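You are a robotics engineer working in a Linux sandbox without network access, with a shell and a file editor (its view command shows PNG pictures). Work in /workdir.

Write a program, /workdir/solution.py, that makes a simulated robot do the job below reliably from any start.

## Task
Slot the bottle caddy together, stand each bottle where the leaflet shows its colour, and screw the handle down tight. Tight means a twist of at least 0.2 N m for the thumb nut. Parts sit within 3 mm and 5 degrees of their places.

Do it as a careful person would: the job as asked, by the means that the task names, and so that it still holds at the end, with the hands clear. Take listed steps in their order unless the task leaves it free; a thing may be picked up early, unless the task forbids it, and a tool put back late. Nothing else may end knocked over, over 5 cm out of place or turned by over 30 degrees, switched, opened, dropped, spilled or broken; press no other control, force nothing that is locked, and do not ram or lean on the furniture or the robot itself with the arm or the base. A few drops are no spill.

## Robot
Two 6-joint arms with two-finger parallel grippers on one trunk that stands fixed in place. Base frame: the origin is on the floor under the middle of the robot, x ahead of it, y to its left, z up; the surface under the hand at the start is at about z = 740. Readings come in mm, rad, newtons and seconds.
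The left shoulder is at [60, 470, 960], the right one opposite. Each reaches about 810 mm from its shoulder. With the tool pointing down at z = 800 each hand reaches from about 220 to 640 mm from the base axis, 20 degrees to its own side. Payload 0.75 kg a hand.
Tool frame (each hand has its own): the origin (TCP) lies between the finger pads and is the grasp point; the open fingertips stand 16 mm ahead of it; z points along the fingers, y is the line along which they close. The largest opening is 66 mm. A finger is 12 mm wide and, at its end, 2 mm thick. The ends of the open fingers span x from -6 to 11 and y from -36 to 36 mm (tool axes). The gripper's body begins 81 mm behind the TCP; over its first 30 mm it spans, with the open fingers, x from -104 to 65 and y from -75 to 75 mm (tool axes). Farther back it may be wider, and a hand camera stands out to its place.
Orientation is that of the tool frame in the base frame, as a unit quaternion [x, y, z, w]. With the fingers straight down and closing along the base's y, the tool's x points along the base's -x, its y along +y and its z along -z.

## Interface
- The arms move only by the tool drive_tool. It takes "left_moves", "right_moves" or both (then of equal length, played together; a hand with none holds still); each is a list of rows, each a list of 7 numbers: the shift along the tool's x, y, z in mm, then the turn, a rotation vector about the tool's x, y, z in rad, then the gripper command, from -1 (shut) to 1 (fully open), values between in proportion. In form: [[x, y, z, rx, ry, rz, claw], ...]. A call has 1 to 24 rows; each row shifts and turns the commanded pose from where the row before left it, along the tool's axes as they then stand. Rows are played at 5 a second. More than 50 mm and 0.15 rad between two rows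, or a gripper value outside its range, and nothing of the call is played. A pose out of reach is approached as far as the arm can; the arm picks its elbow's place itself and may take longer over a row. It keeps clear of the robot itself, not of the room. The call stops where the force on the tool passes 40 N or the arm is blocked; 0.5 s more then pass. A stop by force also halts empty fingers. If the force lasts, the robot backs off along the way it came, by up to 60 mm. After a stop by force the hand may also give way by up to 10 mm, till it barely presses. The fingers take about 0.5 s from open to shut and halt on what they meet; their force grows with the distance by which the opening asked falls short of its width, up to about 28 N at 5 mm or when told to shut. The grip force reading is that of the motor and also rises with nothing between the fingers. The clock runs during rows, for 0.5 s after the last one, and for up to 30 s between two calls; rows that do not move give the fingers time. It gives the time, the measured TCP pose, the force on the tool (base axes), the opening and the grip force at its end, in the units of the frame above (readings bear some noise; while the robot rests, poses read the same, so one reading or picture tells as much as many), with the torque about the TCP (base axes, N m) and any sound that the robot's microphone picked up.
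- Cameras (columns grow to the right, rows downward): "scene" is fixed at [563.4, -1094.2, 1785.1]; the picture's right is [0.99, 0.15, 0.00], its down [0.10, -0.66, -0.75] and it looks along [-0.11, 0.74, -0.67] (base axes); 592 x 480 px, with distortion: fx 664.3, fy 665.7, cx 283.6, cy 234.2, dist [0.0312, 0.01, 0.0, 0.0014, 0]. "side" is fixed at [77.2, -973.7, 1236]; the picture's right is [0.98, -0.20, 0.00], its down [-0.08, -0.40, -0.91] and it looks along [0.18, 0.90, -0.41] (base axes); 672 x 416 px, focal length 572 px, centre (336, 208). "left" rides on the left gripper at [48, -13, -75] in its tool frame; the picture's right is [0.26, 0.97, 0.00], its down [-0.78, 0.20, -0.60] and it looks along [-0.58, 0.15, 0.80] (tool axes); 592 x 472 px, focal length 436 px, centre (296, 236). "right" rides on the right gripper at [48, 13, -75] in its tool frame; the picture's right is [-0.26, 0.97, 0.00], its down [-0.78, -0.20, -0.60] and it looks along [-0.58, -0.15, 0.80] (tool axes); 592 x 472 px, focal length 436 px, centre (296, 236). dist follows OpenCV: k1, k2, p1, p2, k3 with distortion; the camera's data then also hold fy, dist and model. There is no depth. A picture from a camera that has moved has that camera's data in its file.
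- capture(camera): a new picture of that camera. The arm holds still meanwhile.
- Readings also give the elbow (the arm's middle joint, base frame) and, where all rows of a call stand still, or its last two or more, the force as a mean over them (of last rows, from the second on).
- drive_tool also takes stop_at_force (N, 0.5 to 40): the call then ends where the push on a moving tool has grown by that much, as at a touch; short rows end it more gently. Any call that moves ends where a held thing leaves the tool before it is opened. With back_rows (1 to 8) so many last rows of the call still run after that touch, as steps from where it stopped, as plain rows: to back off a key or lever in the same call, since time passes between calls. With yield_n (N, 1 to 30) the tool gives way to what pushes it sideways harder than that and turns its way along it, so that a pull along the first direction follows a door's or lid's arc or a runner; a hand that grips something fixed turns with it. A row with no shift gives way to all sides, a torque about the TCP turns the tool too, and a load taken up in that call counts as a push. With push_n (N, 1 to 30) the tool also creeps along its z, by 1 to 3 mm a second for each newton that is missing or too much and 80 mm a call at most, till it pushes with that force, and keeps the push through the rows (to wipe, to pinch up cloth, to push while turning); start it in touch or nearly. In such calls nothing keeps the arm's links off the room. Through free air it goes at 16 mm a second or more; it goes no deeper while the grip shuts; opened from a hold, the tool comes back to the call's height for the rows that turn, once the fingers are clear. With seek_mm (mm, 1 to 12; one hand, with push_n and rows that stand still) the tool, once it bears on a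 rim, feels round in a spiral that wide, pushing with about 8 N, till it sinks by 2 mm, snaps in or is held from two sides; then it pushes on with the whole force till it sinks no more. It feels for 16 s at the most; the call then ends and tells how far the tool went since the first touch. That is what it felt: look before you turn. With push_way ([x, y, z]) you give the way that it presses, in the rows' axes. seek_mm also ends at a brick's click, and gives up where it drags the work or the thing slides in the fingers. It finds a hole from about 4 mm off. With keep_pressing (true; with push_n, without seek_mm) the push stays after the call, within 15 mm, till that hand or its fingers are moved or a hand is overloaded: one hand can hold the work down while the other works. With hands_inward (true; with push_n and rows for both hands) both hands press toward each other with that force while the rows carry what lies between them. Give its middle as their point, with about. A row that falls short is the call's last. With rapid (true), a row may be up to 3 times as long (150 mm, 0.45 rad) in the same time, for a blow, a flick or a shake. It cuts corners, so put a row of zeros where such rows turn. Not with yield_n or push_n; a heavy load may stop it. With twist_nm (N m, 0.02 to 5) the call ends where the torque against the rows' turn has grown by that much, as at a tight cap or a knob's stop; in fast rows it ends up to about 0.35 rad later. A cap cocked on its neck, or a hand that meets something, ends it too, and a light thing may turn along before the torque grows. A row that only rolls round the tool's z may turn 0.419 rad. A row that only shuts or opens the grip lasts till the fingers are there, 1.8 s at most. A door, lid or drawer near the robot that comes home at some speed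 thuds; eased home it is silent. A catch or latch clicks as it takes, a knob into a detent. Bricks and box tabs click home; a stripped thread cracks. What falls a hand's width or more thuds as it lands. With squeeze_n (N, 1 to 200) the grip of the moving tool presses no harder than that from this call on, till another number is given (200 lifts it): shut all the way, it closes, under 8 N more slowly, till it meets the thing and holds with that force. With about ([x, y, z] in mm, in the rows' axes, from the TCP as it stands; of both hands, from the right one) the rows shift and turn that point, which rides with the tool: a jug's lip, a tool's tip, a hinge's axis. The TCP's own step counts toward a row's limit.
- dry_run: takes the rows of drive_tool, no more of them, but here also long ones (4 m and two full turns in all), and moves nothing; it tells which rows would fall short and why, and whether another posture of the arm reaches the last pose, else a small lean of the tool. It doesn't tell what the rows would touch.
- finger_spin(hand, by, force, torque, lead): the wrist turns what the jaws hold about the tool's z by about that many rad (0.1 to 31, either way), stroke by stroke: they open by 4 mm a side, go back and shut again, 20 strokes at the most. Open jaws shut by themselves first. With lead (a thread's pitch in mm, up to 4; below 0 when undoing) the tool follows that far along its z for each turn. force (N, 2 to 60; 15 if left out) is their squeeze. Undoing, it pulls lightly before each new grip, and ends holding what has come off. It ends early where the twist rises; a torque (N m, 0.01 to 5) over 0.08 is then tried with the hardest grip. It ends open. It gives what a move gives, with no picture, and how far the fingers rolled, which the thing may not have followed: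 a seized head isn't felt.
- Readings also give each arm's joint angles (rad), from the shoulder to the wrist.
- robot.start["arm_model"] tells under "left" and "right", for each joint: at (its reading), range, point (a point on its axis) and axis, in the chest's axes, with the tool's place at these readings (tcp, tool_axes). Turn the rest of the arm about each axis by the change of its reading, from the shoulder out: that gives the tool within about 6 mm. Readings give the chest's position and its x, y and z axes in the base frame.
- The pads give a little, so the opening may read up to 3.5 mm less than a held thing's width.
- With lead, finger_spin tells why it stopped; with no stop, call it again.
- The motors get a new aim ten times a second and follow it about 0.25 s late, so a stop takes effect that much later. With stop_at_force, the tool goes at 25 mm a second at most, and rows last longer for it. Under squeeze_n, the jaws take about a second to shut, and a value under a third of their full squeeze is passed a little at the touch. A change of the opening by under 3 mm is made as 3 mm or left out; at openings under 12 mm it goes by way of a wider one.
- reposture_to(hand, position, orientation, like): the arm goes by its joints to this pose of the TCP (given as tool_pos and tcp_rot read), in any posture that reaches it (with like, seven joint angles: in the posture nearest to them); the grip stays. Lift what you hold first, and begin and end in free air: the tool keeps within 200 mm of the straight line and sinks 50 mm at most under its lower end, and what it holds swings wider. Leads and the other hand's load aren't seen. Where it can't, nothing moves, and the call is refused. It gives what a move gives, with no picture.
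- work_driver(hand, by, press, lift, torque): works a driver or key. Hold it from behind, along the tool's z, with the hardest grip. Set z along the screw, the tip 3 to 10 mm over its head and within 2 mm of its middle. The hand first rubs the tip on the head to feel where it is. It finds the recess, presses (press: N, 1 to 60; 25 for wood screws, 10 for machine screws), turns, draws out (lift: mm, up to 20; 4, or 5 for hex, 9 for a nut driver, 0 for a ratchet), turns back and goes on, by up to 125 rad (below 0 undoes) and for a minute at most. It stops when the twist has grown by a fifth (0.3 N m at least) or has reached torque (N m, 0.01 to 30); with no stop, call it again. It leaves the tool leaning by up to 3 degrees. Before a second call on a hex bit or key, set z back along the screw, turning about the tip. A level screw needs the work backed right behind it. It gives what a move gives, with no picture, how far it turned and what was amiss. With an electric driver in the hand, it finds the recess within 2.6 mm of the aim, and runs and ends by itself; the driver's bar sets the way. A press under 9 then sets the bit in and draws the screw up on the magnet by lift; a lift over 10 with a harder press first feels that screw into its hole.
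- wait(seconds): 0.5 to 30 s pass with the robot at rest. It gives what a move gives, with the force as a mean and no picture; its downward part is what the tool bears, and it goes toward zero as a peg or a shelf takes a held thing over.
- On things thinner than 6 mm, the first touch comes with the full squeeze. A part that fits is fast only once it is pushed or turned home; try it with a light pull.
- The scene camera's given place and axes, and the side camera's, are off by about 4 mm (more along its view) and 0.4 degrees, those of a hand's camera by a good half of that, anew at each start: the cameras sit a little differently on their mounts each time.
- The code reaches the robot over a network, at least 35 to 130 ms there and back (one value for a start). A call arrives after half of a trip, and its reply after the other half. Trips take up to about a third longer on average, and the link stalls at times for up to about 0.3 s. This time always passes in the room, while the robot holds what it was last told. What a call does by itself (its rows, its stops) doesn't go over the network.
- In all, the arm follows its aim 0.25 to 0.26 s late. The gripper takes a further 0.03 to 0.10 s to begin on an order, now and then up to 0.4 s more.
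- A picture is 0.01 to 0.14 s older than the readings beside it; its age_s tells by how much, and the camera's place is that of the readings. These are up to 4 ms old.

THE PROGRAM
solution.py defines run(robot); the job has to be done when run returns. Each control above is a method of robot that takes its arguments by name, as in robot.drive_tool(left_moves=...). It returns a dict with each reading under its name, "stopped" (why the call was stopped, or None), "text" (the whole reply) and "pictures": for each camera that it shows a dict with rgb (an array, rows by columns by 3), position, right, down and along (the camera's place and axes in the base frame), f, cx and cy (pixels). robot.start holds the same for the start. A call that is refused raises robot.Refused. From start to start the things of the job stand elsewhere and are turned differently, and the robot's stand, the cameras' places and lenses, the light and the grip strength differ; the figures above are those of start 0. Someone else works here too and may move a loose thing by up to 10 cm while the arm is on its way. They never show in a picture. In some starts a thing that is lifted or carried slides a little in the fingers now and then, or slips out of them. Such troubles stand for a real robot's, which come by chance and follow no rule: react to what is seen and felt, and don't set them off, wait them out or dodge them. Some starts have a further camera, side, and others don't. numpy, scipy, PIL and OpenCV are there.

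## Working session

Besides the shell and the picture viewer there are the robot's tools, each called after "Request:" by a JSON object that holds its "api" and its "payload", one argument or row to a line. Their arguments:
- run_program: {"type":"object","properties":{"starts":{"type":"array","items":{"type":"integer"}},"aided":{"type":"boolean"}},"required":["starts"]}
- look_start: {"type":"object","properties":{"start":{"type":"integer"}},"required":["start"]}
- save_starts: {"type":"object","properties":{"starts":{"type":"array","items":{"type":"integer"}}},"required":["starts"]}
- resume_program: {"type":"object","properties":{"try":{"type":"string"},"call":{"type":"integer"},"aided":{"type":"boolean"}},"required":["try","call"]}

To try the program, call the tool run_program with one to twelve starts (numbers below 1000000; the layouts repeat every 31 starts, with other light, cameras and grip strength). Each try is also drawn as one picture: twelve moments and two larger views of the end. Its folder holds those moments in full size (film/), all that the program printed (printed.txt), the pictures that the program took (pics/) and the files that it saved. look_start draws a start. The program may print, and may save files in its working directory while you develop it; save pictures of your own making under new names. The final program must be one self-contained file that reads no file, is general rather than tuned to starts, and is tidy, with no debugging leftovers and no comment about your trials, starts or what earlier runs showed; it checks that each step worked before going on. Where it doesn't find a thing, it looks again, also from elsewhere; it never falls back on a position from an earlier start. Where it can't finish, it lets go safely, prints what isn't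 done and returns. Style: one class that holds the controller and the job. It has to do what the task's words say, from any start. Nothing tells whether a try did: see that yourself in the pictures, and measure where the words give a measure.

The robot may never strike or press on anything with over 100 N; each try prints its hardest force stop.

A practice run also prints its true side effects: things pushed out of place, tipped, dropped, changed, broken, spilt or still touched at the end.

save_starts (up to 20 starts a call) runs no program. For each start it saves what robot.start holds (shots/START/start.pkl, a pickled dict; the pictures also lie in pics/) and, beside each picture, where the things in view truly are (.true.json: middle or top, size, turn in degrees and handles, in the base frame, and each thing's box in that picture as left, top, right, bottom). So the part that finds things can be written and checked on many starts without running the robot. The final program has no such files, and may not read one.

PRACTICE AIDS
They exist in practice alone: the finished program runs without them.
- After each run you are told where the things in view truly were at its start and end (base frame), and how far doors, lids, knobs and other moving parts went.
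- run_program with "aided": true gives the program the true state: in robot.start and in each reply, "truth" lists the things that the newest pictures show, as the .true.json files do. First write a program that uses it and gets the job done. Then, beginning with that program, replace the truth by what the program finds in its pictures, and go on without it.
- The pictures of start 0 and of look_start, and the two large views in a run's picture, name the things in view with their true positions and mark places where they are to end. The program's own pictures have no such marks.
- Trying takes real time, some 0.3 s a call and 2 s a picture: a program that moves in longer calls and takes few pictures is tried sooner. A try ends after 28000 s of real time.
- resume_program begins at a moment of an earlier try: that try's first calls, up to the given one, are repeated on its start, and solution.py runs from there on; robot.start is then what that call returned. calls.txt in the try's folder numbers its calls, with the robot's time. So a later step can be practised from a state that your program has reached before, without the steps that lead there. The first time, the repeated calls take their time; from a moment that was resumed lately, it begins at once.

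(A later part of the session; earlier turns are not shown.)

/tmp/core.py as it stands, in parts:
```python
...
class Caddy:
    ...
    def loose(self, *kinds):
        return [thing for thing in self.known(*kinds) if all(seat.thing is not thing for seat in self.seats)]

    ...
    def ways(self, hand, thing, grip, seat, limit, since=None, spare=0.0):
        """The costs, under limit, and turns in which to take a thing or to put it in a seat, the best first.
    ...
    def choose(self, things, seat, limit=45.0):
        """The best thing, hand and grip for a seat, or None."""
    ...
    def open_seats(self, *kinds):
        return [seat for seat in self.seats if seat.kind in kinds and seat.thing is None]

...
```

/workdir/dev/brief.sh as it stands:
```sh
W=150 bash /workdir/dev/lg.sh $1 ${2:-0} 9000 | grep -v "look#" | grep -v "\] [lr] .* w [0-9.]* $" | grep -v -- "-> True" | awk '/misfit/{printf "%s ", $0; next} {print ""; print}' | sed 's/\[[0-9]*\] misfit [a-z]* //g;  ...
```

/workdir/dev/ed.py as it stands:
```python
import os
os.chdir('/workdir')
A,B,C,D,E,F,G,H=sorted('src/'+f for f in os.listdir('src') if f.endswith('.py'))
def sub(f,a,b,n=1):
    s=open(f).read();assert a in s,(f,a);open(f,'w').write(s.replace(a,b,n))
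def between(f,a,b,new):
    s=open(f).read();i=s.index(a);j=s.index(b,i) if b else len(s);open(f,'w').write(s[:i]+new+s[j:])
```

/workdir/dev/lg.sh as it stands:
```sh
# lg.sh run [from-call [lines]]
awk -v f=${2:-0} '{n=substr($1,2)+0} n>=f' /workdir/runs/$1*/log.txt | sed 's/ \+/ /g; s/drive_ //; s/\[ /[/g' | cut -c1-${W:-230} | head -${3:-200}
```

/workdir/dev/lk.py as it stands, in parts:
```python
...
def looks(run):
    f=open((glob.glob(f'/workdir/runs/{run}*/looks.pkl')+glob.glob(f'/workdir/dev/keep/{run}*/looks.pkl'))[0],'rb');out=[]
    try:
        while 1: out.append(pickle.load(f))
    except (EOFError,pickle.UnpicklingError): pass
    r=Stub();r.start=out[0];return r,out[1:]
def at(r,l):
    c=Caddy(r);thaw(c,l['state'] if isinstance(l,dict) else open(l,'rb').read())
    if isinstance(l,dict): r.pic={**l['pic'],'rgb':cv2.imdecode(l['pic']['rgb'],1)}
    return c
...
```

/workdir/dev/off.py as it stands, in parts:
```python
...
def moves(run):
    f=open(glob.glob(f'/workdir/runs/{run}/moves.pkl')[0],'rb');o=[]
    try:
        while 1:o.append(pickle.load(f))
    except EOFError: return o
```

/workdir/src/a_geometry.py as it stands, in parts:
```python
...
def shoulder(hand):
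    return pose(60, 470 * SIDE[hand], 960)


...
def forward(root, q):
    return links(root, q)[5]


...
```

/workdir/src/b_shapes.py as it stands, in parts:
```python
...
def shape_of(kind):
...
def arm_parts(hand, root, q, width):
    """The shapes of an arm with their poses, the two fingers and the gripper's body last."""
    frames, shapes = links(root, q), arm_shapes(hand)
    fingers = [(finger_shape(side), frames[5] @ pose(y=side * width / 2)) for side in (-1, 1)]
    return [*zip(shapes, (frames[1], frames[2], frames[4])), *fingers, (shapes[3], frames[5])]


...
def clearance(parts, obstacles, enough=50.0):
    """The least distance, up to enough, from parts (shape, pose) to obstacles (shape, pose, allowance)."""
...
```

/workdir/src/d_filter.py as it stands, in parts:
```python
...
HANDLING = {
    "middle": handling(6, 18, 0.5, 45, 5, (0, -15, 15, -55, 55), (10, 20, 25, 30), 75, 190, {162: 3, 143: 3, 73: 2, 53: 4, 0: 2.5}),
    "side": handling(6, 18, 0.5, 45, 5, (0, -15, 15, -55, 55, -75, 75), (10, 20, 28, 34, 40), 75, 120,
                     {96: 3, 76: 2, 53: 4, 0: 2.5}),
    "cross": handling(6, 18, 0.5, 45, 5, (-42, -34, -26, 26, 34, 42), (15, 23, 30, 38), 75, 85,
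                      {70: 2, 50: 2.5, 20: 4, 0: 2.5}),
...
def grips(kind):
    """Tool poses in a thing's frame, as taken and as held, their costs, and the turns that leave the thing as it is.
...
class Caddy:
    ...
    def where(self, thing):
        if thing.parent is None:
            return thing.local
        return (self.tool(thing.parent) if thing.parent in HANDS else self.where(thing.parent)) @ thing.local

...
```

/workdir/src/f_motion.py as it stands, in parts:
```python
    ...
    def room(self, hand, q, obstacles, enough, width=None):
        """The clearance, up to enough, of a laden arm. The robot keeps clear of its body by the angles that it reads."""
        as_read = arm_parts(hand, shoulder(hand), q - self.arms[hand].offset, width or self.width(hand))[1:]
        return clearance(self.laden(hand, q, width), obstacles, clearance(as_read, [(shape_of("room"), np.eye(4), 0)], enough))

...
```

```bash
cd /workdir/dev && bash brief.sh 033_start128 0 90 | cut -c1-260
```

```text
[0] RECOVER
[0] SURVEY 
[1] repost l 0 t1 [341.4 241.6 1073.1] F [-0.1 0.2 -0.8] Mz 0.02 g 0.1 w 66.0 
[3] repost r 0 t4 [351.9 -16.7 987. ] F [-2.5 -4.1 -1.7] Mz 0.02 g 0.1 w 66.0 
[32] FIND frame 
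[32] FIND stand 
[32] FIND ginger 
[32] FIND ginger 
[32] FIND bitter 
[32] FIND bitter 
[32] FIND cider 
[32] FIND cider 
[32] FIND handle 
[32] FIND nut 
[32] FIND nut 
[32] MAKE_WORKPLACE
[32] PARK ginger[489.8 -97.6 740. ] 
[32] PICK ginger114 right lean15 cost1 at[489.8 -97.6]
[40] DELIVER right ginger[560. -360. 740.]
h12 [0.7 -0.1]t0.2 h0 [2.3 0.2]t0.6 
[50] PARK bitter[360.3 -210.4 739.8] 
[50] PICK bitter126 right lean0 cost0 at[360.3 -210.4]
[56] DELIVER right bitter[360. -340. 740.]
h12 [0.5 -0.2]t0.2 h0 [1.5 -0.4]t0.1 
[64] PARK ginger[309.9 -104.7 740.5] 
[64] PICK ginger132 right lean0 cost0 at[309.9 -104.7]
[70] DELIVER right ginger[460. -440. 740.]
h12 [0.8 0.4]t0.2 h0 [4.2 2.5]t0.6 
[79] DRAG left 
[93] FILL middle[395.4 119.7 751.4]
[93] PICK middle78 left lean10 cost5 at[302.2 373.4]
[100] DELIVER left middle[395.7 119.6 751.4]
h174 [0.8 -0.4]t0.1 h155 [2.6 8.4]t2.9 h174 [0.5 3.4]t0.4 h155 [2.1 11.8]t4.3 h174 [1.7 -2.4]t0.5 h155 [2.4 11.7]t4.1 h174 [0.5 1.2]t0.6 h155 [0.4 -0.9]t0.5 h86 [1.9 1. ]t0.4 h66 [1.4 -0.6]t0.1 h13 [1.1 0.1]t0.1 h13 [1. 0.5]t0.3 
[143] FILL side[461.9 126.1 753.3]
[143] PICK side72 left lean10 cost3 at[254.2 374.2]
[154] DELIVER left side[461.9 126.1 753.3]
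h109 [1.3 -0.4]t0.6 h89 [1.7 1.3]t0.7 h66 [0.5 1.6]t0.3 h13 [0.9 -0. ]t0.4 h13 [0.3 0.2]t0.4 
[176] FILL side[326.8 107.4 752.8]
[176] PICK side66 left lean0 cost5 at[225.2 391.2]
[182] l 9 t301 [239.1 448.3 812.2] F [-0.1 -0.8 1.3] Mz 0.0 g 0.2 w 18.2 left hand out of reach, approached as far as the arm can: row 6 (row 6: the a
[183] repost l 0 t302 [238.7 448.3 811.9] F [-0.4 -0.7 -1. ] Mz -0.04 g 0.0 w 18.2 
[184] pick -> False
[184] FILL side[326.8 107.4 752.8]
[184] PICK side66 left lean0 cost6 at[225.2 391. ]
[188] l 9 t312 [238.8 447.7 809.7] F [0.2 -0.3 1.3] Mz 0.02 g 0.1 w 18.2 left hand out of reach, approached as far as the arm can: row 7 (row 7: the a
[189] repost l 0 t313 [238.7 447.7 809.6] F [-0.7 0.5 0. ] Mz -0.02 g 0.0 w 18.2 
[190] pick -> False
[190] FILL side[326.8 107.4 752.7]
[190] PICK side66 left lean20 cost7 at[225.4 391.7]
[194] l 9 t324 [226.7 402.6 821.6] F [0.2 -0.5 1.9] Mz -0.02 g 0.1 w 18.2 left hand out of reach, approached as far as the arm can: row 5 (row 5: the 
[195] repost l 0 t324 [226.7 402.5 821.6] F [-0.2 -1.1 0.2] Mz -0.04 g 0.0 w 18.2 
[196] pick -> False
[196] FILL side[326.8 107.4 752.7]
[196] PICK side66 left lean0 cost8 at[225.2 391.1]
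[200] l 9 t332 [237.9 447.3 814. ] F [0.7 0.3 1.6] Mz 0.03 g 0.0 w 18.2 left hand out of reach, approached as far as the arm can: row 6 (row 6: the ar
[201] repost l 0 t333 [237.9 447.3 813.6] F [1.2 0.2 -1.6] Mz 0.0 g 0.1 w 18.2 
[202] pick -> False
[202] FILL side[326.8 107.4 752.7]
[202] PICK side66 left lean0 cost10 at[225.3 391. ]
[206] l 9 t343 [238. 447.9 812.4] F [0. 0. 1.5] Mz -0.03 g 0.1 w 18.2 left hand out of reach, approached as far as the arm can: row 6 (row 6: the arm 
[207] repost l 0 t344 [238.1 447.9 812.3] F [1.3 0.3 -0.2] Mz -0.03 g 0.2 w 18.2 
[208] pick -> False
[208] FILL side[326.8 107.4 752.7]
[208] PICK side66 left lean20 cost11 at[225.4 391.6]
[211] l 9 t350 [241.3 457. 827.4] F [-0.3 -0.2 1.5] Mz 0.04 g 0.1 w 18.2 left hand out of reach, approached as far as the arm can: row 5 (row 5: the a
[212] repost l 0 t350 [241.1 457.2 827. ] F [0.9 0.7 -0.7] Mz 0.03 g 0.0 w 18.2 
[213] pick -> False
[213] FILL side[326.8 107.4 752.7]
[213] PICK side66 left lean20 cost11 at[225.6 391.8]
[217] l 9 t361 [241.1 452.5 830.6] F [0.2 -0.7 1.4] Mz 0.01 g 0.1 w 18.2 left hand out of reach, approached as far as the arm can: row 4 (row 4: the a
[218] repost l 0 t362 [241.4 452.5 830.5] F [0.4 -0.4 -1. ] Mz -0.01 g 0.0 w 18.2 
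[219] pick -> False
[219] RECOVER
[220] SURVEY 
[251] MAKE_WORKPLACE
[251] FILL side[326.6 107.4 752.7]
[251] PICK side66 left lean20 cost12 at[224.2 389.8]
[255] l 9 t439 [225.7 404.1 823. ] F [0.9 1. 1.9] Mz -0.08 g 0.0 w 17.5 left hand out of reach, approached as far as the arm can: row 5 (row 5: the ar
[256] repost l 0 t440 [225.6 403.8 822.8] F [-1.3 -0.8 0.3] Mz 0.02 g 0.1 w 17.5 
[257] pick -> False
[257] FILL side[326.6 107.4 752.7]
[257] PICK side66 left lean0 cost13 at[224.1 389.6]
[260] l 9 t445 [238.6 447.3 813.9] F [0. -0.4 2.5] Mz 0.0 g 0.1 w 17.5 left hand out of reach, approached as far as the arm can: row 6 (row 6: the arm
[261] repost l 0 t446 [238.7 447.2 813.9] F [-0.1 0.1 -0.5] Mz 0.0 g 0.1 w 17.5 
[262] pick -> False
[262] FILL side[326.6 107.4 752.7]
[262] PICK side66 left lean0 cost14 at[224.2 389.6]
[266] l 9 t457 [238.2 447.7 810.8] F [0.3 1. 1.7] Mz -0.01 g 0.0 w 17.5 left hand out of reach, approached as far as the arm can: row 7 (row 7: the ar
[267] repost l 0 t458 [238. 447.7 810.5] F [-0.5 0.6 -0.9] Mz -0.02 g 0.0 w 17.5 
[268] pick -> False
```

```bash
cd /workdir && ls runs/033_start128 | head -30; cat dev/dbg.py
```

```text
calls.txt
film
film.png
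log.txt
looks.pkl
moves.pkl
pics
printed.txt
solution.py
state_0_recover.bin
state_100_deliver.bin
state_143_fill.bin
state_154_deliver.bin
state_176_fill.bin
state_184_fill.bin
state_190_fill.bin
state_196_fill.bin
state_202_fill.bin
state_208_fill.bin
state_213_fill.bin
state_219_recover.bin
state_251_fill.bin
state_251_make_workplace.bin
state_257_fill.bin
state_262_fill.bin
state_268_fill.bin
state_274_fill.bin
state_280_fill.bin
state_286_fill.bin
state_291_fill.bin
import pickle, io, time, zlib, base64, traceback
np.set_printoptions(precision=1, suppress=True, linewidth=200, legacy='1.25')
KINDS = ("frame", "stand", "leaflet", *BOARDS, *BOTTLES, "handle", "nut")
class Pk(pickle.Pickler):
    def persistent_id(s, o):
        if isinstance(o, SimpleNamespace) and hasattr(o, 'planes'): return [k for k in KINDS if shape_of(k) is o][0]
class Un(pickle.Unpickler):
    def persistent_load(s, k): return shape_of(k)
def freeze(c):
    b = io.BytesIO(); d = {k: v for k, v in vars(c).items() if k in ('rng', 'covariance', 'arms', 'things', 'frame', 'stand', 'leaflet', 'cells', 'table', 'site', 'seats', 'snags', 'venture')}
    d['reading'] = {k: v for k, v in c.reading.items() if k not in ('pictures', 'arm_model', 'truth')}
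    Pk(b).dump(d); return zlib.compress(b.getvalue())
def thaw(c, b): vars(c).update(Un(io.BytesIO(zlib.decompress(b))).load())
class Spy:
    def __init__(s, robot):
        s.robot, s.start, s.Refused, s.n, s.out, s.pic, s.truth = robot, robot.start, robot.Refused, 0, open('log.txt', 'w'), None, None
    def say(s, *a): print(f'[{s.n}]', *a, file=s.out, flush=True)
    def __getattr__(s, name):
        def call(**k):
            r = getattr(s.robot, name)(**k); s.n += 1
            if name == 'capture': s.pic = r['pictures'][k['camera']]; s.truth = r.get('truth')
            else:
                h = k.get('hand') or ('left' if 'left_moves' in k else 'right')
                extra = [l for l in r['text'].split('\n') if not l.startswith(('left_', 'right_', 't:', 'chest', 'left joints', 'right joints', 'stops so', 'stopped in'))]
                s.say('   ', name[:6], h[0], len(k.get(h + '_moves', [])), {a: b for a, b in k.items() if a not in ('left_moves', 'right_moves', 'hand', 'position', 'orientation', 'like')} or '',
                      f"t{r['t']:.0f}", np.array(r[h + '_tool_pos']), 'F', np.array(r[h + '_contact_force']), 'Mz', r[h + '_moment'][2], 'g', r[h + '_grip_force'], 'w', r[h + '_width'], 'STOP ' + str(r['stopped']) if r['stopped'] else '', ' | '.join(extra)[:400])
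            return r
        return call
class Debug(Caddy):
    def __init__(s, robot):
        robot = Spy(robot)
        if RESUME: now = robot.start; robot.start = pickle.loads(base64.b64decode(RESUME[0])); robot.n = RESUME[2]
        Caddy.__init__(s, robot)
        if RESUME: thaw(s, base64.b64decode(RESUME[1])); s.reading = {**s.reading, **now}
        s.say = s.robot.say; s.looks = open('looks.pkl', 'wb'); s.count = 0; s.notes = []
        pickle.dump({k: v for k, v in robot.start.items() if k != 'pictures'} | {'pictures': {h: {**p, 'rgb': p['rgb'][:, :, :0]} for h, p in robot.start['pictures'].items() if h in HANDS}}, s.looks)
    def drive(s, hand, aims, *p, **k):
        q0 = s.joints(hand); ok = Caddy.drive(s, hand, aims, *p, **k); a = s.arms[hand]
        with open('moves.pkl', 'ab') as f: pickle.dump(dict(call=s.robot.n, hand=hand, q0=q0, q=s.joints(hand), cmd=np.array([inverse(shoulder(hand), x) for x in aims]), goal=a.goal, way=a.way, lag=a.lag, held=a.held and a.held.kind, ok=ok, F=s.reading[hand + '_contact_force'], push=s.pushing), f)
        return ok
    pushing = 'claw'
    def follow(s, hand, path, push=None, **k):
        s.pushing = push; r = Caddy.follow(s, hand, path, push, **k); s.pushing = 'claw'; return r
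    def snap(s, hand):
        state = freeze(s); v = Caddy.snap(s, hand); p = s.robot.pic
        pickle.dump(dict(hand=hand, call=s.robot.n, state=state, truth=s.robot.truth, pic={**p, 'rgb': cv2.imencode('.png', p['rgb'])[1]}), s.looks); s.looks.flush()
        v.number = s.count; s.count += 1; return v
    def look(s, hand):
        before = {t.slot: s.where(t) for t in s.known()}; s.notes = []; v = Caddy.look(s, hand); held = [a.held for a in s.arms.values() if a.held]
        s.say(f'  look#{v.number} {hand[0]}', ' '.join(s.notes), '| moved', [f"{t.kind[:3]}{step_between(before[t.slot], s.where(t)) * IN_MM}" for t in s.known() if t.slot in before and (t in held or norm(step_between(before[t.slot], s.where(t)) * IN_MM) > 2.5)]); return v
    def compare(s, v, t, *a, **k):
        r = Caddy.compare(s, v, t, *a, **k)
        if r and (s.last is None or r.fit > s.last.fit): s.last = r
        return r
    last = None
    def study(s, v, t):
        s.last = None; ok = Caddy.study(s, v, t)
        if s.last and (s.last.count > 40 or ok): s.notes.append(f"{'' if ok else '!'}{t.kind[:3]}{100 * s.last.fit:.0f}/{100 * s.last.colour:.0f}")
        return ok
    def misfit(s, t, at):
        r = Caddy.misfit(s, t, at); s.say('  misfit', t.kind, f'h{at[2, 3] - 740:.0f}', np.array(r), f'tilt {tilt(s.where(t)) / DEG:.1f}'); return r
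def traced(name):
    def method(s, *a, **k):
        def show(x):
            if hasattr(x, 'grip'): return f"{x.thing.kind}{x.thing.slot} {x.hand} lean{np.degrees(np.arcsin(np.clip(norm(x.grip[:2, 2]), 0, 1))):.0f} cost{x.cost:.0f} at{s.where(x.thing)[:2, 3]}"
            if hasattr(x, 'kind'): return f"{x.kind}{s.where(x)[:3, 3] if x.local is not None else ''}"
            return x if isinstance(x, str) else ''
        s.say(name.upper(), *map(show, a))
        if name in ('recover', 'fill', 'park', 'drag', 'screw', 'deliver', 'make_workplace', 'centre'): open(f'state_{s.robot.n}_{name}.bin', 'wb').write(freeze(s))
        try: r = getattr(Caddy, name)(s, *a, **k)
        except RuntimeError as e: s.say(name, 'RAISED', e); raise
        if name == 'twist': TW.append(r)
        if r is not None: s.say(name, '->', r)
        return r
    if hasattr(Caddy, name): setattr(Debug, name, method)
for name in ('survey', 'fill', 'park', 'pick', 'deliver', 'drag', 'relocate', 'find', 'screw', 'make_workplace', 'centre', 'recover', 'twist'): traced(name)
def report(c):
    c.robot.capture(camera='scene'); T = c.robot.truth
    out = []
    for seat in c.seats:
        if seat.thing and seat.kind in BOTTLES:
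            e = (seat.thing.local - seat.local)[:2, 3]; x = f'{e[0]:.1f},{e[1]:.1f}'
            if T:
                f = [t for t in T if 'frame' in t['name']][0]; F = pose(*f['centre'][:2], 740, heading(c.where(c.frame)) + wrap(f['yaw'] * DEG - heading(c.where(c.frame)), np.pi))
                d = min(((carry(inv(F), t['centre']) - seat.local[:3, 3])[:2] for t in T if seat.kind in t['name']), key=norm, default=[99, 99]); x += f'|{d[0]:.1f},{d[1]:.1f}'
            out.append(x)
    print('bottles', '  '.join(out), 'twists', TW)
TW = []
def run(robot):
    c = Debug(robot); t0 = time.process_time()
    try: MAIN(c)
    except Exception as e: t = '/'.join(f'{f.name}:{f.lineno}' for f in traceback.extract_tb(e.__traceback__)[2:] if f.name != 'method') + ' ' + repr(e); print(t); c.say(t)
    finally:
        open('state_end.bin', 'wb').write(freeze(c)); report(c); print('calls', c.robot.n, 'looks', c.count, 'cpu', round(time.process_time() - t0))
MAIN = lambda c: c.work()
RESUME = None
```

```bash
cd /workdir/dev && grep "out of reach" ../runs/033_start128/log.txt | head -3 | cut -c1-700; grep -c "out of reach" ../runs/03*/log.txt; cat ../src/a_geometry.py | sed -n 95,167p
```

```text
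[182]     drive_ l 9  t301 [239.1 448.3 812.2] F [-0.1 -0.8  1.3] Mz 0.0 g 0.2 w 18.2  left hand out of reach, approached as far as the arm can: row 6 (row 6: the arm would meet the robot's body; short by 3.0 mm and 0.0 rad)
[188]     drive_ l 9  t312 [238.8 447.7 809.7] F [ 0.2 -0.3  1.3] Mz 0.02 g 0.1 w 18.2  left hand out of reach, approached as far as the arm can: row 7 (row 7: the arm would meet the robot's body; short by 6.0 mm and 0.0 rad)
[194]     drive_ l 9  t324 [226.7 402.6 821.6] F [ 0.2 -0.5  1.9] Mz -0.02 g 0.1 w 18.2  left hand out of reach, approached as far as the arm can: row 5 (row 5: the arm would meet the robot's body; short by 6.0 mm and 0.0 rad)
../runs/030_start8/log.txt:0
../runs/031_start101/log.txt:0
../runs/031_start103/log.txt:0
../runs/031_start115/log.txt:0
../runs/031_start93/log.txt:0
../runs/031_start94/log.txt:0
../runs/031_start96/log.txt:0
../runs/032_start93/log.txt:0
../runs/033_start128/log.txt:39
../runs/033_start129/log.txt:0
../runs/033_start133/log.txt:0
../runs/033_start134/log.txt:0
../runs/033_start136/log.txt:0
../runs/033_start142/log.txt:0
../runs/033_start147/log.txt:0
../runs/033_start150/log.txt:0
    """Takes a small step in a pose's own axes to a twist about the origin."""
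    turn = at[:3, :3]
    return np.block([[turn, np.cross(at[:3, 3], turn.T).T], [np.zeros((3, 3)), turn]])


def pointing(yaw, lean=0.0, roll=0.0):
    """A tool that points down with its camera facing yaw, its fingers leaning that way by lean."""
    return pose(yaw=yaw, pitch=-lean, roll=roll) @ pose(pitch=np.pi)


def shoulder(hand):
    return pose(60, 470 * SIDE[hand], 960)


def links(root, q):
    """The frame at each joint, from the shoulder at root out, and last the tool."""
    base = root @ pose(yaw=q[0])
    upper = base @ pose(pitch=q[1] + ELBOW_BEND)
    fore = upper @ pose(z=UPPER_ARM, pitch=q[2] - ELBOW_BEND)
    rolled = fore @ pose(z=FOREARM, yaw=q[3])
    wrist = rolled @ pose(pitch=q[4])
    return base, upper, fore, rolled, wrist, wrist @ pose(z=HAND, yaw=q[5])


def forward(root, q):
    return links(root, q)[5]


def joint_twists(root, q):
    frames = links(root, q)
    axes = np.array([frame[:3, axis] for frame, axis in zip(frames, (2, 1, 1, 2, 1, 2))])
    return np.hstack([np.cross([frame[:3, 3] for frame in frames], axes), axes]).T


def inverse(root, tool):
    """Joint angles for a tool pose; beyond reach they stretch the arm toward it."""
    tool = inv(root) @ tool
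    wrist = tool[:3, 3] - HAND * tool[:3, 2]
    bend = np.arccos(np.clip((wrist @ wrist - UPPER_ARM ** 2 - FOREARM ** 2) / (2 * UPPER_ARM * FOREARM), -1, 1))
    swing = np.arctan2(wrist[1], wrist[0])
    rise = (np.arctan2(np.hypot(wrist[0], wrist[1]), wrist[2])
            - np.arctan2(FOREARM * np.sin(bend), UPPER_ARM + FOREARM * np.cos(bend)))
    rest = pose(yaw=swing, pitch=rise + bend)[:3, :3].T @ tool[:3, :3]
    return np.array([swing, rise - ELBOW_BEND, bend + ELBOW_BEND, np.arctan2(rest[1, 2], rest[0, 2]),
                     np.arccos(np.clip(rest[2, 2], -1, 1)), np.arctan2(rest[2, 1], -rest[2, 0])])


def slack(q):
    """How far the joint angles stay inside their working range."""
    return min((q - JOINT_LOW).min(), (JOINT_HIGH - q).min())


def lead(q, way, force=np.zeros(3), load=0.0):
    """How far the joints' commands have to lead for weight, a load's weight, friction and a force of the tool."""
    root = np.eye(4)
    place = forward(root, q)[:3, 3]
    reach, burden = norm(place[:2]), 1 + 0.095 * load
    weight = np.array([0, 0.039 * reach, 9, 0, 0, 0]) * burden
    friction = np.array([1.5, 0.028 * reach * burden, 8, 2, 4, 2.5])
    return (way * friction - weight + joint_twists(root, q).T @ np.r_[force, np.cross(place, force)] / STIFFNESS) / 1000


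def outreach(root, at):
    return norm(at[..., :2, 3] - root[:2, 3], axis=-1)


def eased(length):
    """The parts of the way at each row of a move that starts and ends gently, by at most 1 / length a row."""
    count = int(length) + min(3, 1 + int(2 * length))
    speeds = np.minimum(np.minimum(np.arange(1, count + 1), np.arange(count, 0, -1)), 2.5)
    return np.cumsum(speeds) / speeds.sum()
```

```bash
cd /workdir/dev && sed -n 95,244p ../src/b_shapes.py
```

```text
def frame_shape():
    pieces = [box(-117, 117, -82, 82, FEET, FLOOR)]
    gable = [(-82, FLOOR), (82, FLOOR), (82, CLEAT_TOP), (18, WALL_TOP), (-18, WALL_TOP), (-82, CLEAT_TOP)]
    for end in (-1, 1):
        pieces.append(prism(gable, 0, end * 105, end * 117))
        for side, (a, b) in product((-1, 1), ((3.4, CELL - 3.4), (CELL + 3.4, 82))):
            cleat = np.vstack([box(99, 105, a, b, FLOOR, CLEAT_TOP - 4),
                               box(101.1, 105, a + 2.5, b - 2.5, CLEAT_TOP, CLEAT_TOP)[:4]])
            pieces.append(cleat * [end, side, 1])
    studs = [(end * STUD_X, 0, [(2.9, WALL_TOP), (2.9, STUD_TOP - 4), (2.2, STUD_TOP)]) for end in (-1, 1)]
    return painted(solid(pieces, studs, grain=14), ("wood", 0, WALL_TOP))


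def board_shape(kind):
    """A board with its origin under its middle. Cross boards are slotted from below, others from above."""
    cross = kind == "cross"
    half, slots = (81.8, (-CELL, 0, CELL)) if cross else (104.4, (-CELL / 2, CELL / 2))
    cuts = [-half, *(slot + way * 3.65 for slot in slots for way in (-1, 1)), half]
    outlines = [[(a + 2.4, 62), (b - 2.4, 62), (b, 59.3), (b, 30.6), (a, 30.6), (a, 59.3)]
                for a, b in zip(cuts[::2], cuts[1::2])]
    outlines.append([(-half, 30.6), (half, 30.6), (half, 2.6), (half - 2.4, 0), (2.4 - half, 0), (-half, 2.6)])
    pieces = [prism([(x, BOARD_HEIGHT - z if cross else z) for x, z in outline], 1, -3, 3) for outline in outlines]
    return painted(solid(pieces), ({"cross": "brown", "side": "green", "middle": "wood"}[kind], 40, 60))


def stand_shape():
    ribs = [box(-70, 70, k * STAND_PITCH + side * 3.75, k * STAND_PITCH + side * 9.75, STAND_FLOOR, 22)
            for k in range(-2, 3) for side in (-1, 1)]
    return painted(solid([box(-70, 70, -92, 92, 0, STAND_FLOOR), *ribs], grain=25), ("brown", 4, 23))


def bottle_shape(kind):
    core = [(25.5, 0), (27.8, 4), (28, 88), (24, 101), (14.5, 117), (12, 128), (12, 138.4), (14.9, 138.4),
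            (13.4, 143.7), (12, 144.9)]
    rims = [(0, 0, 27.9, 3.4), (0, 0, 15, 138.4), (0, 0, 13.5, 143.8), (0, 0, 12.1, 145)]
    shape, heights = solid([], [(0, 0, core)], rims, 2.4, 9), np.r_[4:86:3, 86:126, 126:137:2]
    glass = PchipInterpolator([4, 84, 92, 98, 104, 110, 116, 122, 128, 137],
                              [27.9, 28.3, 27.2, 26.1, 23, 19.6, 16.2, 14, 13.2, 12.4])
    shape.outline = np.c_[np.zeros((len(heights), 2)), glass(heights), heights, -glass(heights, 1)]
    return painted(shape, (BOTTLES[kind], 139, 146), (kind, 80, 115), halo=ring(0, 0, 27, 141, 12))


@cache
def shape_of(kind):
    if kind in BOTTLES:
        return bottle_shape(kind)
    if kind in BOARDS:
        return board_shape(kind)
    if kind == "handle":
        holes = [(end * STUD_X, 0, 3.7, z) for end in (-1, 1) for z in (0, HANDLE_HEIGHT)]
        halo = np.array(list(product(range(-110, 111, 44), (-30, 30), [7])))
        return painted(solid([box(-124, 124, -12, 12, 0, HANDLE_HEIGHT)], rims=holes), ("wood", 1, 16), halo=halo)
    if kind == "nut":
        rims = [(0, 0, 11.95, NUT_HEIGHT), (0, 0, 3.25, NUT_HEIGHT), (0, 0, 13, 12.8), (0, 0, 13, 5.2)]
        shape = solid([], [(0, 0, [(7, 0), (7, 5.2), (12.9, 5.2), (12.9, 12.8), (11.9, NUT_HEIGHT)])], rims, 1.5, 6)
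        shape.outline = shape.outline[shape.outline[:, 4] == 0]
        return painted(shape, ("brass", 5, 15), halo=ring(0, 0, 26, 9, 12))
    if kind == "leaflet":
        return solid([prism([(0, 0), (150, 263), (153, 261), (3, 0)], 1, -210, 210)], step=6, grain=40)
    if kind == "room":
        housings = [box(-20, 148, side * 382, side * 558, 833, 995) for side in (-1, 1)]
        return solid([box(-200, 175, -800, 800, 500, 835), *housings], step=2000, grain=500)
    if kind == "table":
        return solid([box(0, 1000, -900, 900, 500, TABLE - 4)], step=2000, grain=500)
    if kind == "berth":
        return solid([box(-117, 117, -82, 82, 0, 1)], step=5, grain=9)
    return {"frame": frame_shape, "stand": stand_shape}[kind]()


def joined(parts):
    """One shape of several that have flat faces, each given with its pose."""
    whole = solid([carry(at, hull) for shape, at in parts for hull in shape.hulls], step=4, grain=40)
    whole.paints = [(name, carry(at, points[:20])) for shape, at in parts for name, points in shape.paints]
    return whole


@cache
def finger_shape(side):
    """A finger with its pad in the plane y = 0, and the edges of it that its own camera sees."""
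    def section(z, x0, x1, y0, y1):
        return box(x0, x1, side * y0, side * y1, z, z)[:4]
    waist, heel = section(-12, -12, 14, 0, 14), section(-50, -25, 22, 6, 30)
    shape = solid([np.vstack([section(16, -2, 8.5, 0, 2.5), waist]), np.vstack([waist, heel]),
                   np.vstack([heel, section(-81, -18, 18, 8, 30)])], step=8, grain=12)
    lines = [((8.554, 2.94, 14), (15.853, 18.403, -22), 24), ((-2.246, 0.109, 14), (-17.305, 4.27, -28), 24),
             ((4, -0.087, 15.857), (-3, -0.029, 15.62), 6)]
    shape.marks = np.vstack([np.linspace(a, b, count) for a, b, count in lines]) * [1, side, 1]
    shape.mark_ways = unit(np.vstack([[np.subtract(b, a)] * count for a, b, count in lines]) * [1, side, 1])
    return shape


@cache
def arm_shapes(hand):
    """Upper arm, forearm, wrist and gripper body, in the frames that links() gives."""
    y = -13 * SIDE[hand]
    gripper = [box(-20, 18, -75, 75, -102, -76), box(-26, 22, -26, 26, -150, -102),
               box(-106, -26, -25, 25, -142, -94), box(18, 65, y - 12, y + 12, -94, -71)]
    return [solid(pieces, step=grain, grain=grain) for pieces, grain in (
        ([box(-70, 30, -35, 35, 0, 330)], 60), ([box(-25, 25, -35, 35, -25, 300)], 30),
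        ([box(-28, 28, -32, 32, -25, 50)], 20), (gripper, 14))]


def arm_parts(hand, root, q, width):
    """The shapes of an arm with their poses, the two fingers and the gripper's body last."""
    frames, shapes = links(root, q), arm_shapes(hand)
    fingers = [(finger_shape(side), frames[5] @ pose(y=side * width / 2)) for side in (-1, 1)]
    return [*zip(shapes, (frames[1], frames[2], frames[4])), *fingers, (shapes[3], frames[5])]


def hides(shape, points, eye, margin=-0.08):
    """Which points the shape hides from the eye, all given in the shape's own frame."""
    ray = eye - points
    along = np.clip(((shape.middle - points) * ray).sum(1) / (ray * ray).sum(1), 0, 1)
    hidden = norm(points + along[:, None] * ray - shape.middle, axis=1) < shape.radius + 2
    if hidden.any():
        near = shape.planes[:, :, :3] @ points[hidden].T + shape.planes[:, :, 3:] - margin
        far = (shape.planes[:, :, :3] @ eye + shape.planes[:, :, 3] - margin)[:, :, None]
        crossing = near / (near - far + 1e-12)
        enter = np.where(near > 0, np.where(far > 0, 2, crossing), 0).max(1)
        leave = np.where((far > 0) & (near <= 0), crossing, 1).min(1)
        hidden[hidden] = (enter < leave).any(0)
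    return hidden


def distance(shape, at, points, enough):
    """The least distance from points to a shape at a pose, up to enough."""
    local = (points - at[:3, 3]) @ at[:3, :3]
    bounds = np.maximum(shape.low - local, local - shape.high).max(1)
    close = bounds < max(enough, 0)
    return min(enough, np.maximum(depths(shape.planes, local[close]), bounds[close]).min()) if close.any() else enough


def clearance(parts, obstacles, enough=50.0):
    """The least distance, up to enough, from parts (shape, pose) to obstacles (shape, pose, allowance)."""
    middles = np.array([carry(at, shape.middle) for shape, at in parts])
    radii = np.array([shape.radius for shape, _ in parts])
    feelers = [carry(at, shape.feelers) for shape, at in parts]
    least = enough
    for shape, at, allowance in obstacles:
        local = (middles - at[:3, 3]) @ at[:3, :3]
        gaps = norm(np.maximum(np.maximum(shape.low - local, local - shape.high), 0), axis=1) - radii
        for index in np.nonzero(gaps - allowance < least)[0]:
            gap = distance(shape, at, feelers[index], least + allowance)
            if gap < 20:
                gap = distance(*parts[index], carry(at, shape.corners), gap)
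            least = gap - allowance
    return least
```

```bash
cd /workdir/dev && cat lk.py && grep -A0 "out of reach" ../runs/033_start128/log.txt | awk '{print $1,$6,$7,$8, $(NF-5), $(NF-4)}' | tr '\n' ';' | cut -c1-2500; cat > /tmp/t.py <<'E'
from lk import *
r,L=looks('033_start128')
for m in moves('033_start128'):
    if not m['ok']:
        q=m['q']; parts=arm_parts('left',shoulder('left'),q,18)[1:]
        print(m['call'], forward(shoulder('left'),q)[:3,3], np.round(q,2).tolist(), [round(clearance([p],[(shape_of('room'),np.eye(4),0)],99)) for p in parts])
E
./py /tmp/t.py
```

```text
from off import *
exec(open('/workdir/dev/dbg.py').read());np.set_printoptions(precision=2)
class Stub:
    Refused=KeyError
    def capture(s,camera): return {'pictures':{camera:s.pic}}
def looks(run):
    f=open((glob.glob(f'/workdir/runs/{run}*/looks.pkl')+glob.glob(f'/workdir/dev/keep/{run}*/looks.pkl'))[0],'rb');out=[]
    try:
        while 1: out.append(pickle.load(f))
    except (EOFError,pickle.UnpicklingError): pass
    r=Stub();r.start=out[0];return r,out[1:]
def at(r,l):
    c=Caddy(r);thaw(c,l['state'] if isinstance(l,dict) else open(l,'rb').read())
    if isinstance(l,dict): r.pic={**l['pic'],'rgb':cv2.imdecode(l['pic']['rgb'],1)}
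    return c
def show(r,l,sc=1,learn=True):
    c=at(r,l);v=c.look(l['hand']) if learn else c.snap(l['hand']);v.rgb=r.pic['rgb']
    return c,draw(v,[x for x in (c.compare(v,t) for t in c.known() if t.kind!='leaflet') if x],sc)
[182] [239.1 448.3 812.2] by 3.0;
183 [238.66 448.46 811.81] [-0.14, -0.13, 2.7, 0.03, 0.57, 1.7] [44, 59, 23, 69, 14]
189 [238.75 447.66 809.65] [-0.14, -0.12, 2.71, 0.02, 0.56, -1.42] [43, 59, 68, 22, 14]
195 [226.64 402.62 821.75] [-0.02, -0.11, 2.69, -0.51, 0.72, 2.26] [50, 54, 22, 58, 8]
201 [237.9  447.26 813.73] [-0.14, -0.14, 2.71, 0.03, 0.58, 1.7] [46, 58, 24, 68, 13]
207 [238.06 447.6  812.09] [-0.13, -0.13, 2.7, 0.01, 0.58, -1.42] [45, 59, 68, 24, 14]
212 [241.1  457.22 826.78] [-0.46, -0.13, 2.69, 0.54, 0.74, -2.17] [35, 34, 70, 25, 8]
218 [241.43 452.6  830.48] [-0.49, -0.14, 2.68, 0.53, 0.76, 0.97] [34, 33, 25, 69, 7]
256 [225.41 403.85 822.88] [-0.01, -0.12, 2.69, -0.5, 0.72, 2.27] [49, 53, 21, 57, 7]
261 [238.51 447.36 813.74] [-0.14, -0.14, 2.7, 0.02, 0.58, 1.72] [46, 59, 25, 69, 13]
267 [238.14 447.57 810.45] [-0.13, -0.12, 2.71, 0.01, 0.56, -1.42] [43, 59, 68, 22, 14]
273 [225.15 399.32 823.14] [0.26, 0.09, 2.64, -0.75, 0.95, 2.74] [48, 60, 23, 56, 13]
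279 [242.03 458.16 825.73] [-0.44, -0.13, 2.69, 0.53, 0.72, -2.15] [36, 35, 71, 26, 9]
285 [225.03 403.68 821.64] [-0.02, -0.11, 2.69, -0.5, 0.73, 2.27] [50, 54, 21, 56, 8]
290 [238.22 447.54 813.74] [-0.14, -0.13, 2.7, 0.02, 0.59, 1.72] [46, 59, 25, 68, 13]
296 [238.82 447.38 811.54] [-0.13, -0.13, 2.71, 0.01, 0.57, -1.42] [44, 59, 68, 23, 14]
335 [225.23 399.93 823.33] [0.25, 0.09, 2.64, -0.74, 0.95, 2.74] [49, 61, 23, 56, 14]
341 [241.99 457.42 826.54] [-0.45, -0.13, 2.69, 0.53, 0.73, -2.15] [36, 34, 71, 26, 9]
347 [240.94 454.5  828.87] [-0.47, -0.14, 2.69, 0.53, 0.75, 0.98] [34, 33, 24, 69, 7]
353 [225.39 402.   822.23] [-0.02, -0.11, 2.69, -0.51, 0.72, 2.26] [49, 54, 21, 57, 8]
358 [239.5  446.96 812.94] [-0.14, -0.13, 2.7, 0.02, 0.58, 1.72] [45, 60, 24, 70, 14]
364 [224.45 398.46 822.23] [0.25, 0.1, 2.64, -0.75, 0.95, 2.73] [50, 61, 23, 55, 14]
370 [241.21 456.4  827.39] [-0.46, -0.13, 2.69, 0.53, 0.74, -2.16] [36, 35, 70, 25, 9]
376 [240.59 452.11 831.1 ] [-0.49, -0.14, 2.68, 0.52, 0.76, 0.97] [33, 33, 25, 69, 7]
414 [226.95 401.34 821.14] [-0.03, -0.1, 2.69, -0.51, 0.71, 2.26] [50, 55, 21, 58, 9]
419 [239.2  446.38 811.87] [-0.14, -0.13, 2.7, 0.02, 0.57, 1.72] [44, 59, 23, 69, 14]
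425 [237.78 447.95 809.51] [-0.13, -0.12, 2.71, 0.0, 0.56, -1.4] [43, 59, 67, 21, 13]
431 [224.98 398.61 822.47] [0.25, 0.1, 2.64, -0.75, 0.95, 2.73] [50, 61, 23, 55, 14]
437 [240.76 455.67 828.32] [-0.46, -0.14, 2.69, 0.53, 0.74, -2.15] [34, 33, 69, 24, 8]
443 [225.85 402.96 822.71] [-0.02, -0.11, 2.69, -0.51, 0.72, 2.26] [49, 54, 21, 57, 8]
448 [238.25 446.58 813.17] [-0.14, -0.13, 2.7, 0.02, 0.58, 1.72] [45, 59, 25, 68, 13]
454 [238.23 448.18 810.39] [-0.13, -0.12, 2.71, 0.01, 0.56, -1.4] [43, 59, 68, 22, 14]
492 [226.53 398.11 821.17] [0.25, 0.11, 2.64, -0.76, 0.94, 2.75] [51, 62, 23, 57, 15]
499 [240.94 456.65 827.39] [-0.46, -0.13, 2.69, 0.53, 0.74, -2.16] [35, 34, 70, 25, 8]
505 [241.31 453.   829.1 ] [-0.48, -0.13, 2.69, 0.52, 0.75, 0.98] [34, 33, 25, 70, 8]
511 [224.78 403.55 822.95] [-0.02, -0.12, 2.7, -0.5, 0.72, 2.26] [48, 53, 20, 56, 7]
516 [239.22 446.59 812.36] [-0.14, -0.13, 2.7, 0.02, 0.58, 1.72] [45, 60, 24, 69, 14]
522 [225.58 398.13 821.41] [0.25, 0.1, 2.64, -0.75, 0.94, 2.74] [51, 62, 22, 56, 14]
528 [240.71 457.27 826.57] [-0.45, -0.13, 2.69, 0.53, 0.74, -2.15] [36, 34, 70, 25, 8]
534 [241.37 453.9  829.  ] [-0.47, -0.13, 2.68, 0.52, 0.76, 0.97] [35, 35, 25, 70, 8]awk: cmd. line:1: (FILENAME=- FNR=2) fatal: attempt to access field -4
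```

```bash
cd /workdir/dev && cat > /tmp/e.py <<'E'
from ed import *
sub(F,'[(shape_of("room"), np.eye(4), 0)], enough))','[(shape_of("room"), np.eye(4), 14)], enough))')
E
./py /tmp/e.py; cat > /tmp/t.py <<'E'
from lk import *
r,L=looks('033_start128')
c=at(r,'/workdir/runs/033_start128/state_176_fill.bin')
t=[t for t in c.loose('side')][0]; seat=c.open_seats('side')[0]
print(c.where(t), c.arms['left'].offset)
how=HANDLING['side']
angles = list(product(how.shifts, np.r_[0, how.leans, np.negative(how.leans)]))
print(len(angles), len(grips('side').tools))
for g,cost in zip(grips('side').tools,grips('side').costs):
    w=c.ways('left',t,g,None,60)
    if w:
        s=c.ways('left',t,g,seat,60)
        print(g[:3,3], round(np.degrees(np.arcsin(g[0,2]))), round(cost,1), round(w[0][0],1), s and round(s[0][0],1))
p=c.choose([t],seat); print(p and (p.cost,p.grip))
E
./py /tmp/t.py
```

```text
[[ -0.25   0.97  -0.   225.15]
 [ -0.97  -0.25  -0.01 391.15]
 [ -0.01  -0.     1.   747.46]
 [  0.     0.     0.     1.  ]] [-0.01 -0.01 -0.   -0.01 -0.   -0.05]
77 77
[-55.26   0.    50.22] 20 2.7 5.6 []
[-55.48   0.    50.41] 28 3.5 4.4 []
[58.16  0.   49.17] -20 2.7 4.7 []
[59.21  0.   48.42] -28 3.5 4.8 []
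[-75.1    0.    50.06] 10 3.7 4.7 []
[-75.26   0.    50.22] 20 4.3 3.4 []
[-75.48   0.    50.41] 28 5.1 3.9 []
[75.  0. 50.] 0 3.5 5.9 5.1
[76.64  0.   49.79] -10 3.7 4.1 []
[78.16  0.   49.17] -20 4.3 2.7 []
[79.21  0.   48.42] -28 5.1 4.7 []
(15.006790304267291, array([[  1.,  -0.,  -0., -75.],
       [ -0.,  -1.,   0.,   0.],
       [ -0.,   0.,  -1.,  50.],
       [  0.,   0.,   0.,   1.]]))
```

```bash
cd /workdir/dev && for d in ../runs/03[13]_*; do echo == $d; grep -B4 "left the tool" $d/log.txt | grep -v "look#" | sed 's/ \+/ /g; s/drive_ //; s/\[ /[/g' | cut -c1-170 | grep -B1 "left the tool" | grep -v '^--'; done; grep -h "left the tool" ../runs/03[13]_*/log.txt | sed 's/.*STOP//' | sort | uniq -c
```

```text
== ../runs/031_start101
== ../runs/031_start103
== ../runs/031_start115
== ../runs/031_start93
[66] r 2 t131 [227.3 -114.4 884.3] F [1.2 0.5 2.5] Mz -0.02 w 27.4 
[67] r 7 t133 [226.7 -112.9 924. ] F [-0.4 0.5 -2.1] Mz -0.02 w 0.0 STOP stopped in row 7 (right hand): the held thing left the tool; the commanded pose is now the measur
[782] r 2 t1273 [327.8 -180.4 941.1] F [0.1 1.2 2.2] Mz -0.01 w 24.4 
[783] r 7 t1275 [327.8 -180.8 972.8] F [-0.1 0.4 -2.2] Mz -0.01 w 0.0 STOP stopped in row 6 (right hand): the held thing left the tool; the commanded pose is now the meas
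== ../runs/031_start94
== ../runs/031_start96
[164] DELIVER left nut[260. 300. 740.]
[165] l 24 t323 [332.5 5.8 792. ] F [-2.3 3.2 -0.3] Mz 0.02 w 0.0 STOP stopped in row 6 (left hand): the held thing left the tool; the commanded pose is now the measured 
== ../runs/033_start128
== ../runs/033_start129
[516] r 2 t866 [545.5 -525.1 886.5] F [0. 0.3 3.1] Mz -0.03 g 29.7 w 27.0 
[517] r 7 t868 [548. -525.3 929.7] F [0.2 -0.5 -2. ] Mz 0.04 g 23.5 w 0.0 STOP stopped in row 7 (right hand): the held thing left the tool; the commanded pose is now the 
[668] DELIVER right nut[429.2 -250.7 925.7]
[669] r 10 t1105 [475.2 -359.1 876.2] F [0.2 0. -1.7] Mz -0.01 g 21.0 w 0.0 STOP stopped in row 5 (right hand): the held thing left the tool; the commanded pose is now th
[785] DELIVER right nut[347.5 -45.5 925.6]
[786] r 10 t1314 [434.4 -346.1 884.4] F [-0.1 0.1 -1.4] Mz 0.01 g 21.3 w 0.0 STOP stopped in row 5 (right hand): the held thing left the tool; the commanded pose is now t
== ../runs/033_start133
[850] r 4 t1365 [442.8 -160. 943.8] F [0.8 -0.6 1.2] Mz 0.13 g 23.0 w 23.5 
[851] r 4 t1368 [450.5 -165.1 945.3] F [1.9 1. 1.1] Mz 0.01 g 20.4 w 0.0 STOP stopped in row 4 (right hand): the held thing left the tool; the commanded pose is now the m
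== ../runs/033_start134
[127] r 2 t241 [488.2 -179.3 759.7] F [-2.1 -0.6 1.1] Mz 0.04 g 21.3 w 24.6 
[128] r 7 t244 [488.2 -180.8 795.6] F [-0.1 0.1 -2.2] Mz -0.01 g 15.8 w 0.0 STOP stopped in row 7 (right hand): the held thing left the tool; the commanded pose is now th
== ../runs/033_start136
== ../runs/033_start142
[612] l 2 t1023 [617.9 150.2 758.6] F [-7.5 2.7 2.2] Mz 0.03 g 32.5 w 23.0 
[613] l 7 t1025 [613.8 154.1 785.9] F [-2. 1.9 0.4] Mz 0.01 g 25.9 w 0.0 STOP stopped in row 5 (left hand): the held thing left the tool; the commanded pose is now the me
[783] misfit nut h193 [1. -4.5] tilt 3.4
[784] r 7 t1304 [331.7 -160.3 964.3] F [0.3 0.3 0.8] Mz 0.0 g 23.5 w 0.0 STOP stopped in row 5 (right hand): the held thing left the tool; the commanded pose is now the m
== ../runs/033_start147
[546] DELIVER right ginger[410.1 20.3 751.3]
[547] r 24 t918 [590.7 -442.8 983.5] F [0.1 -0.7 -2.5] Mz 0.01 g 24.4 w 0.0 STOP stopped in row 9 (right hand): the held thing left the tool; the commanded pose is now th
== ../runs/033_start150
      1  stopped in row 4 (right hand): the held thing left the tool; the commanded pose is now the measured one 
      1  stopped in row 5 (left hand): the held thing left the tool; the commanded pose is now the measured one 
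      2  stopped in row 5 (right hand): the held thing left the tool; the commanded pose is now the measured one 
      1  stopped in row 5 (right hand): the held thing left the tool; the commanded pose is now the measured one heard: thud
      1  stopped in row 6 (left hand): the held thing left the tool; the commanded pose is now the measured one 
      1  stopped in row 6 (right hand): the held thing left the tool; the commanded pose is now the measured one 
      3  stopped in row 7 (right hand): the held thing left the tool; the commanded pose is now the measured one 
      1  stopped in row 9 (right hand): the held thing left the tool; the commanded pose is now the measured one 
```

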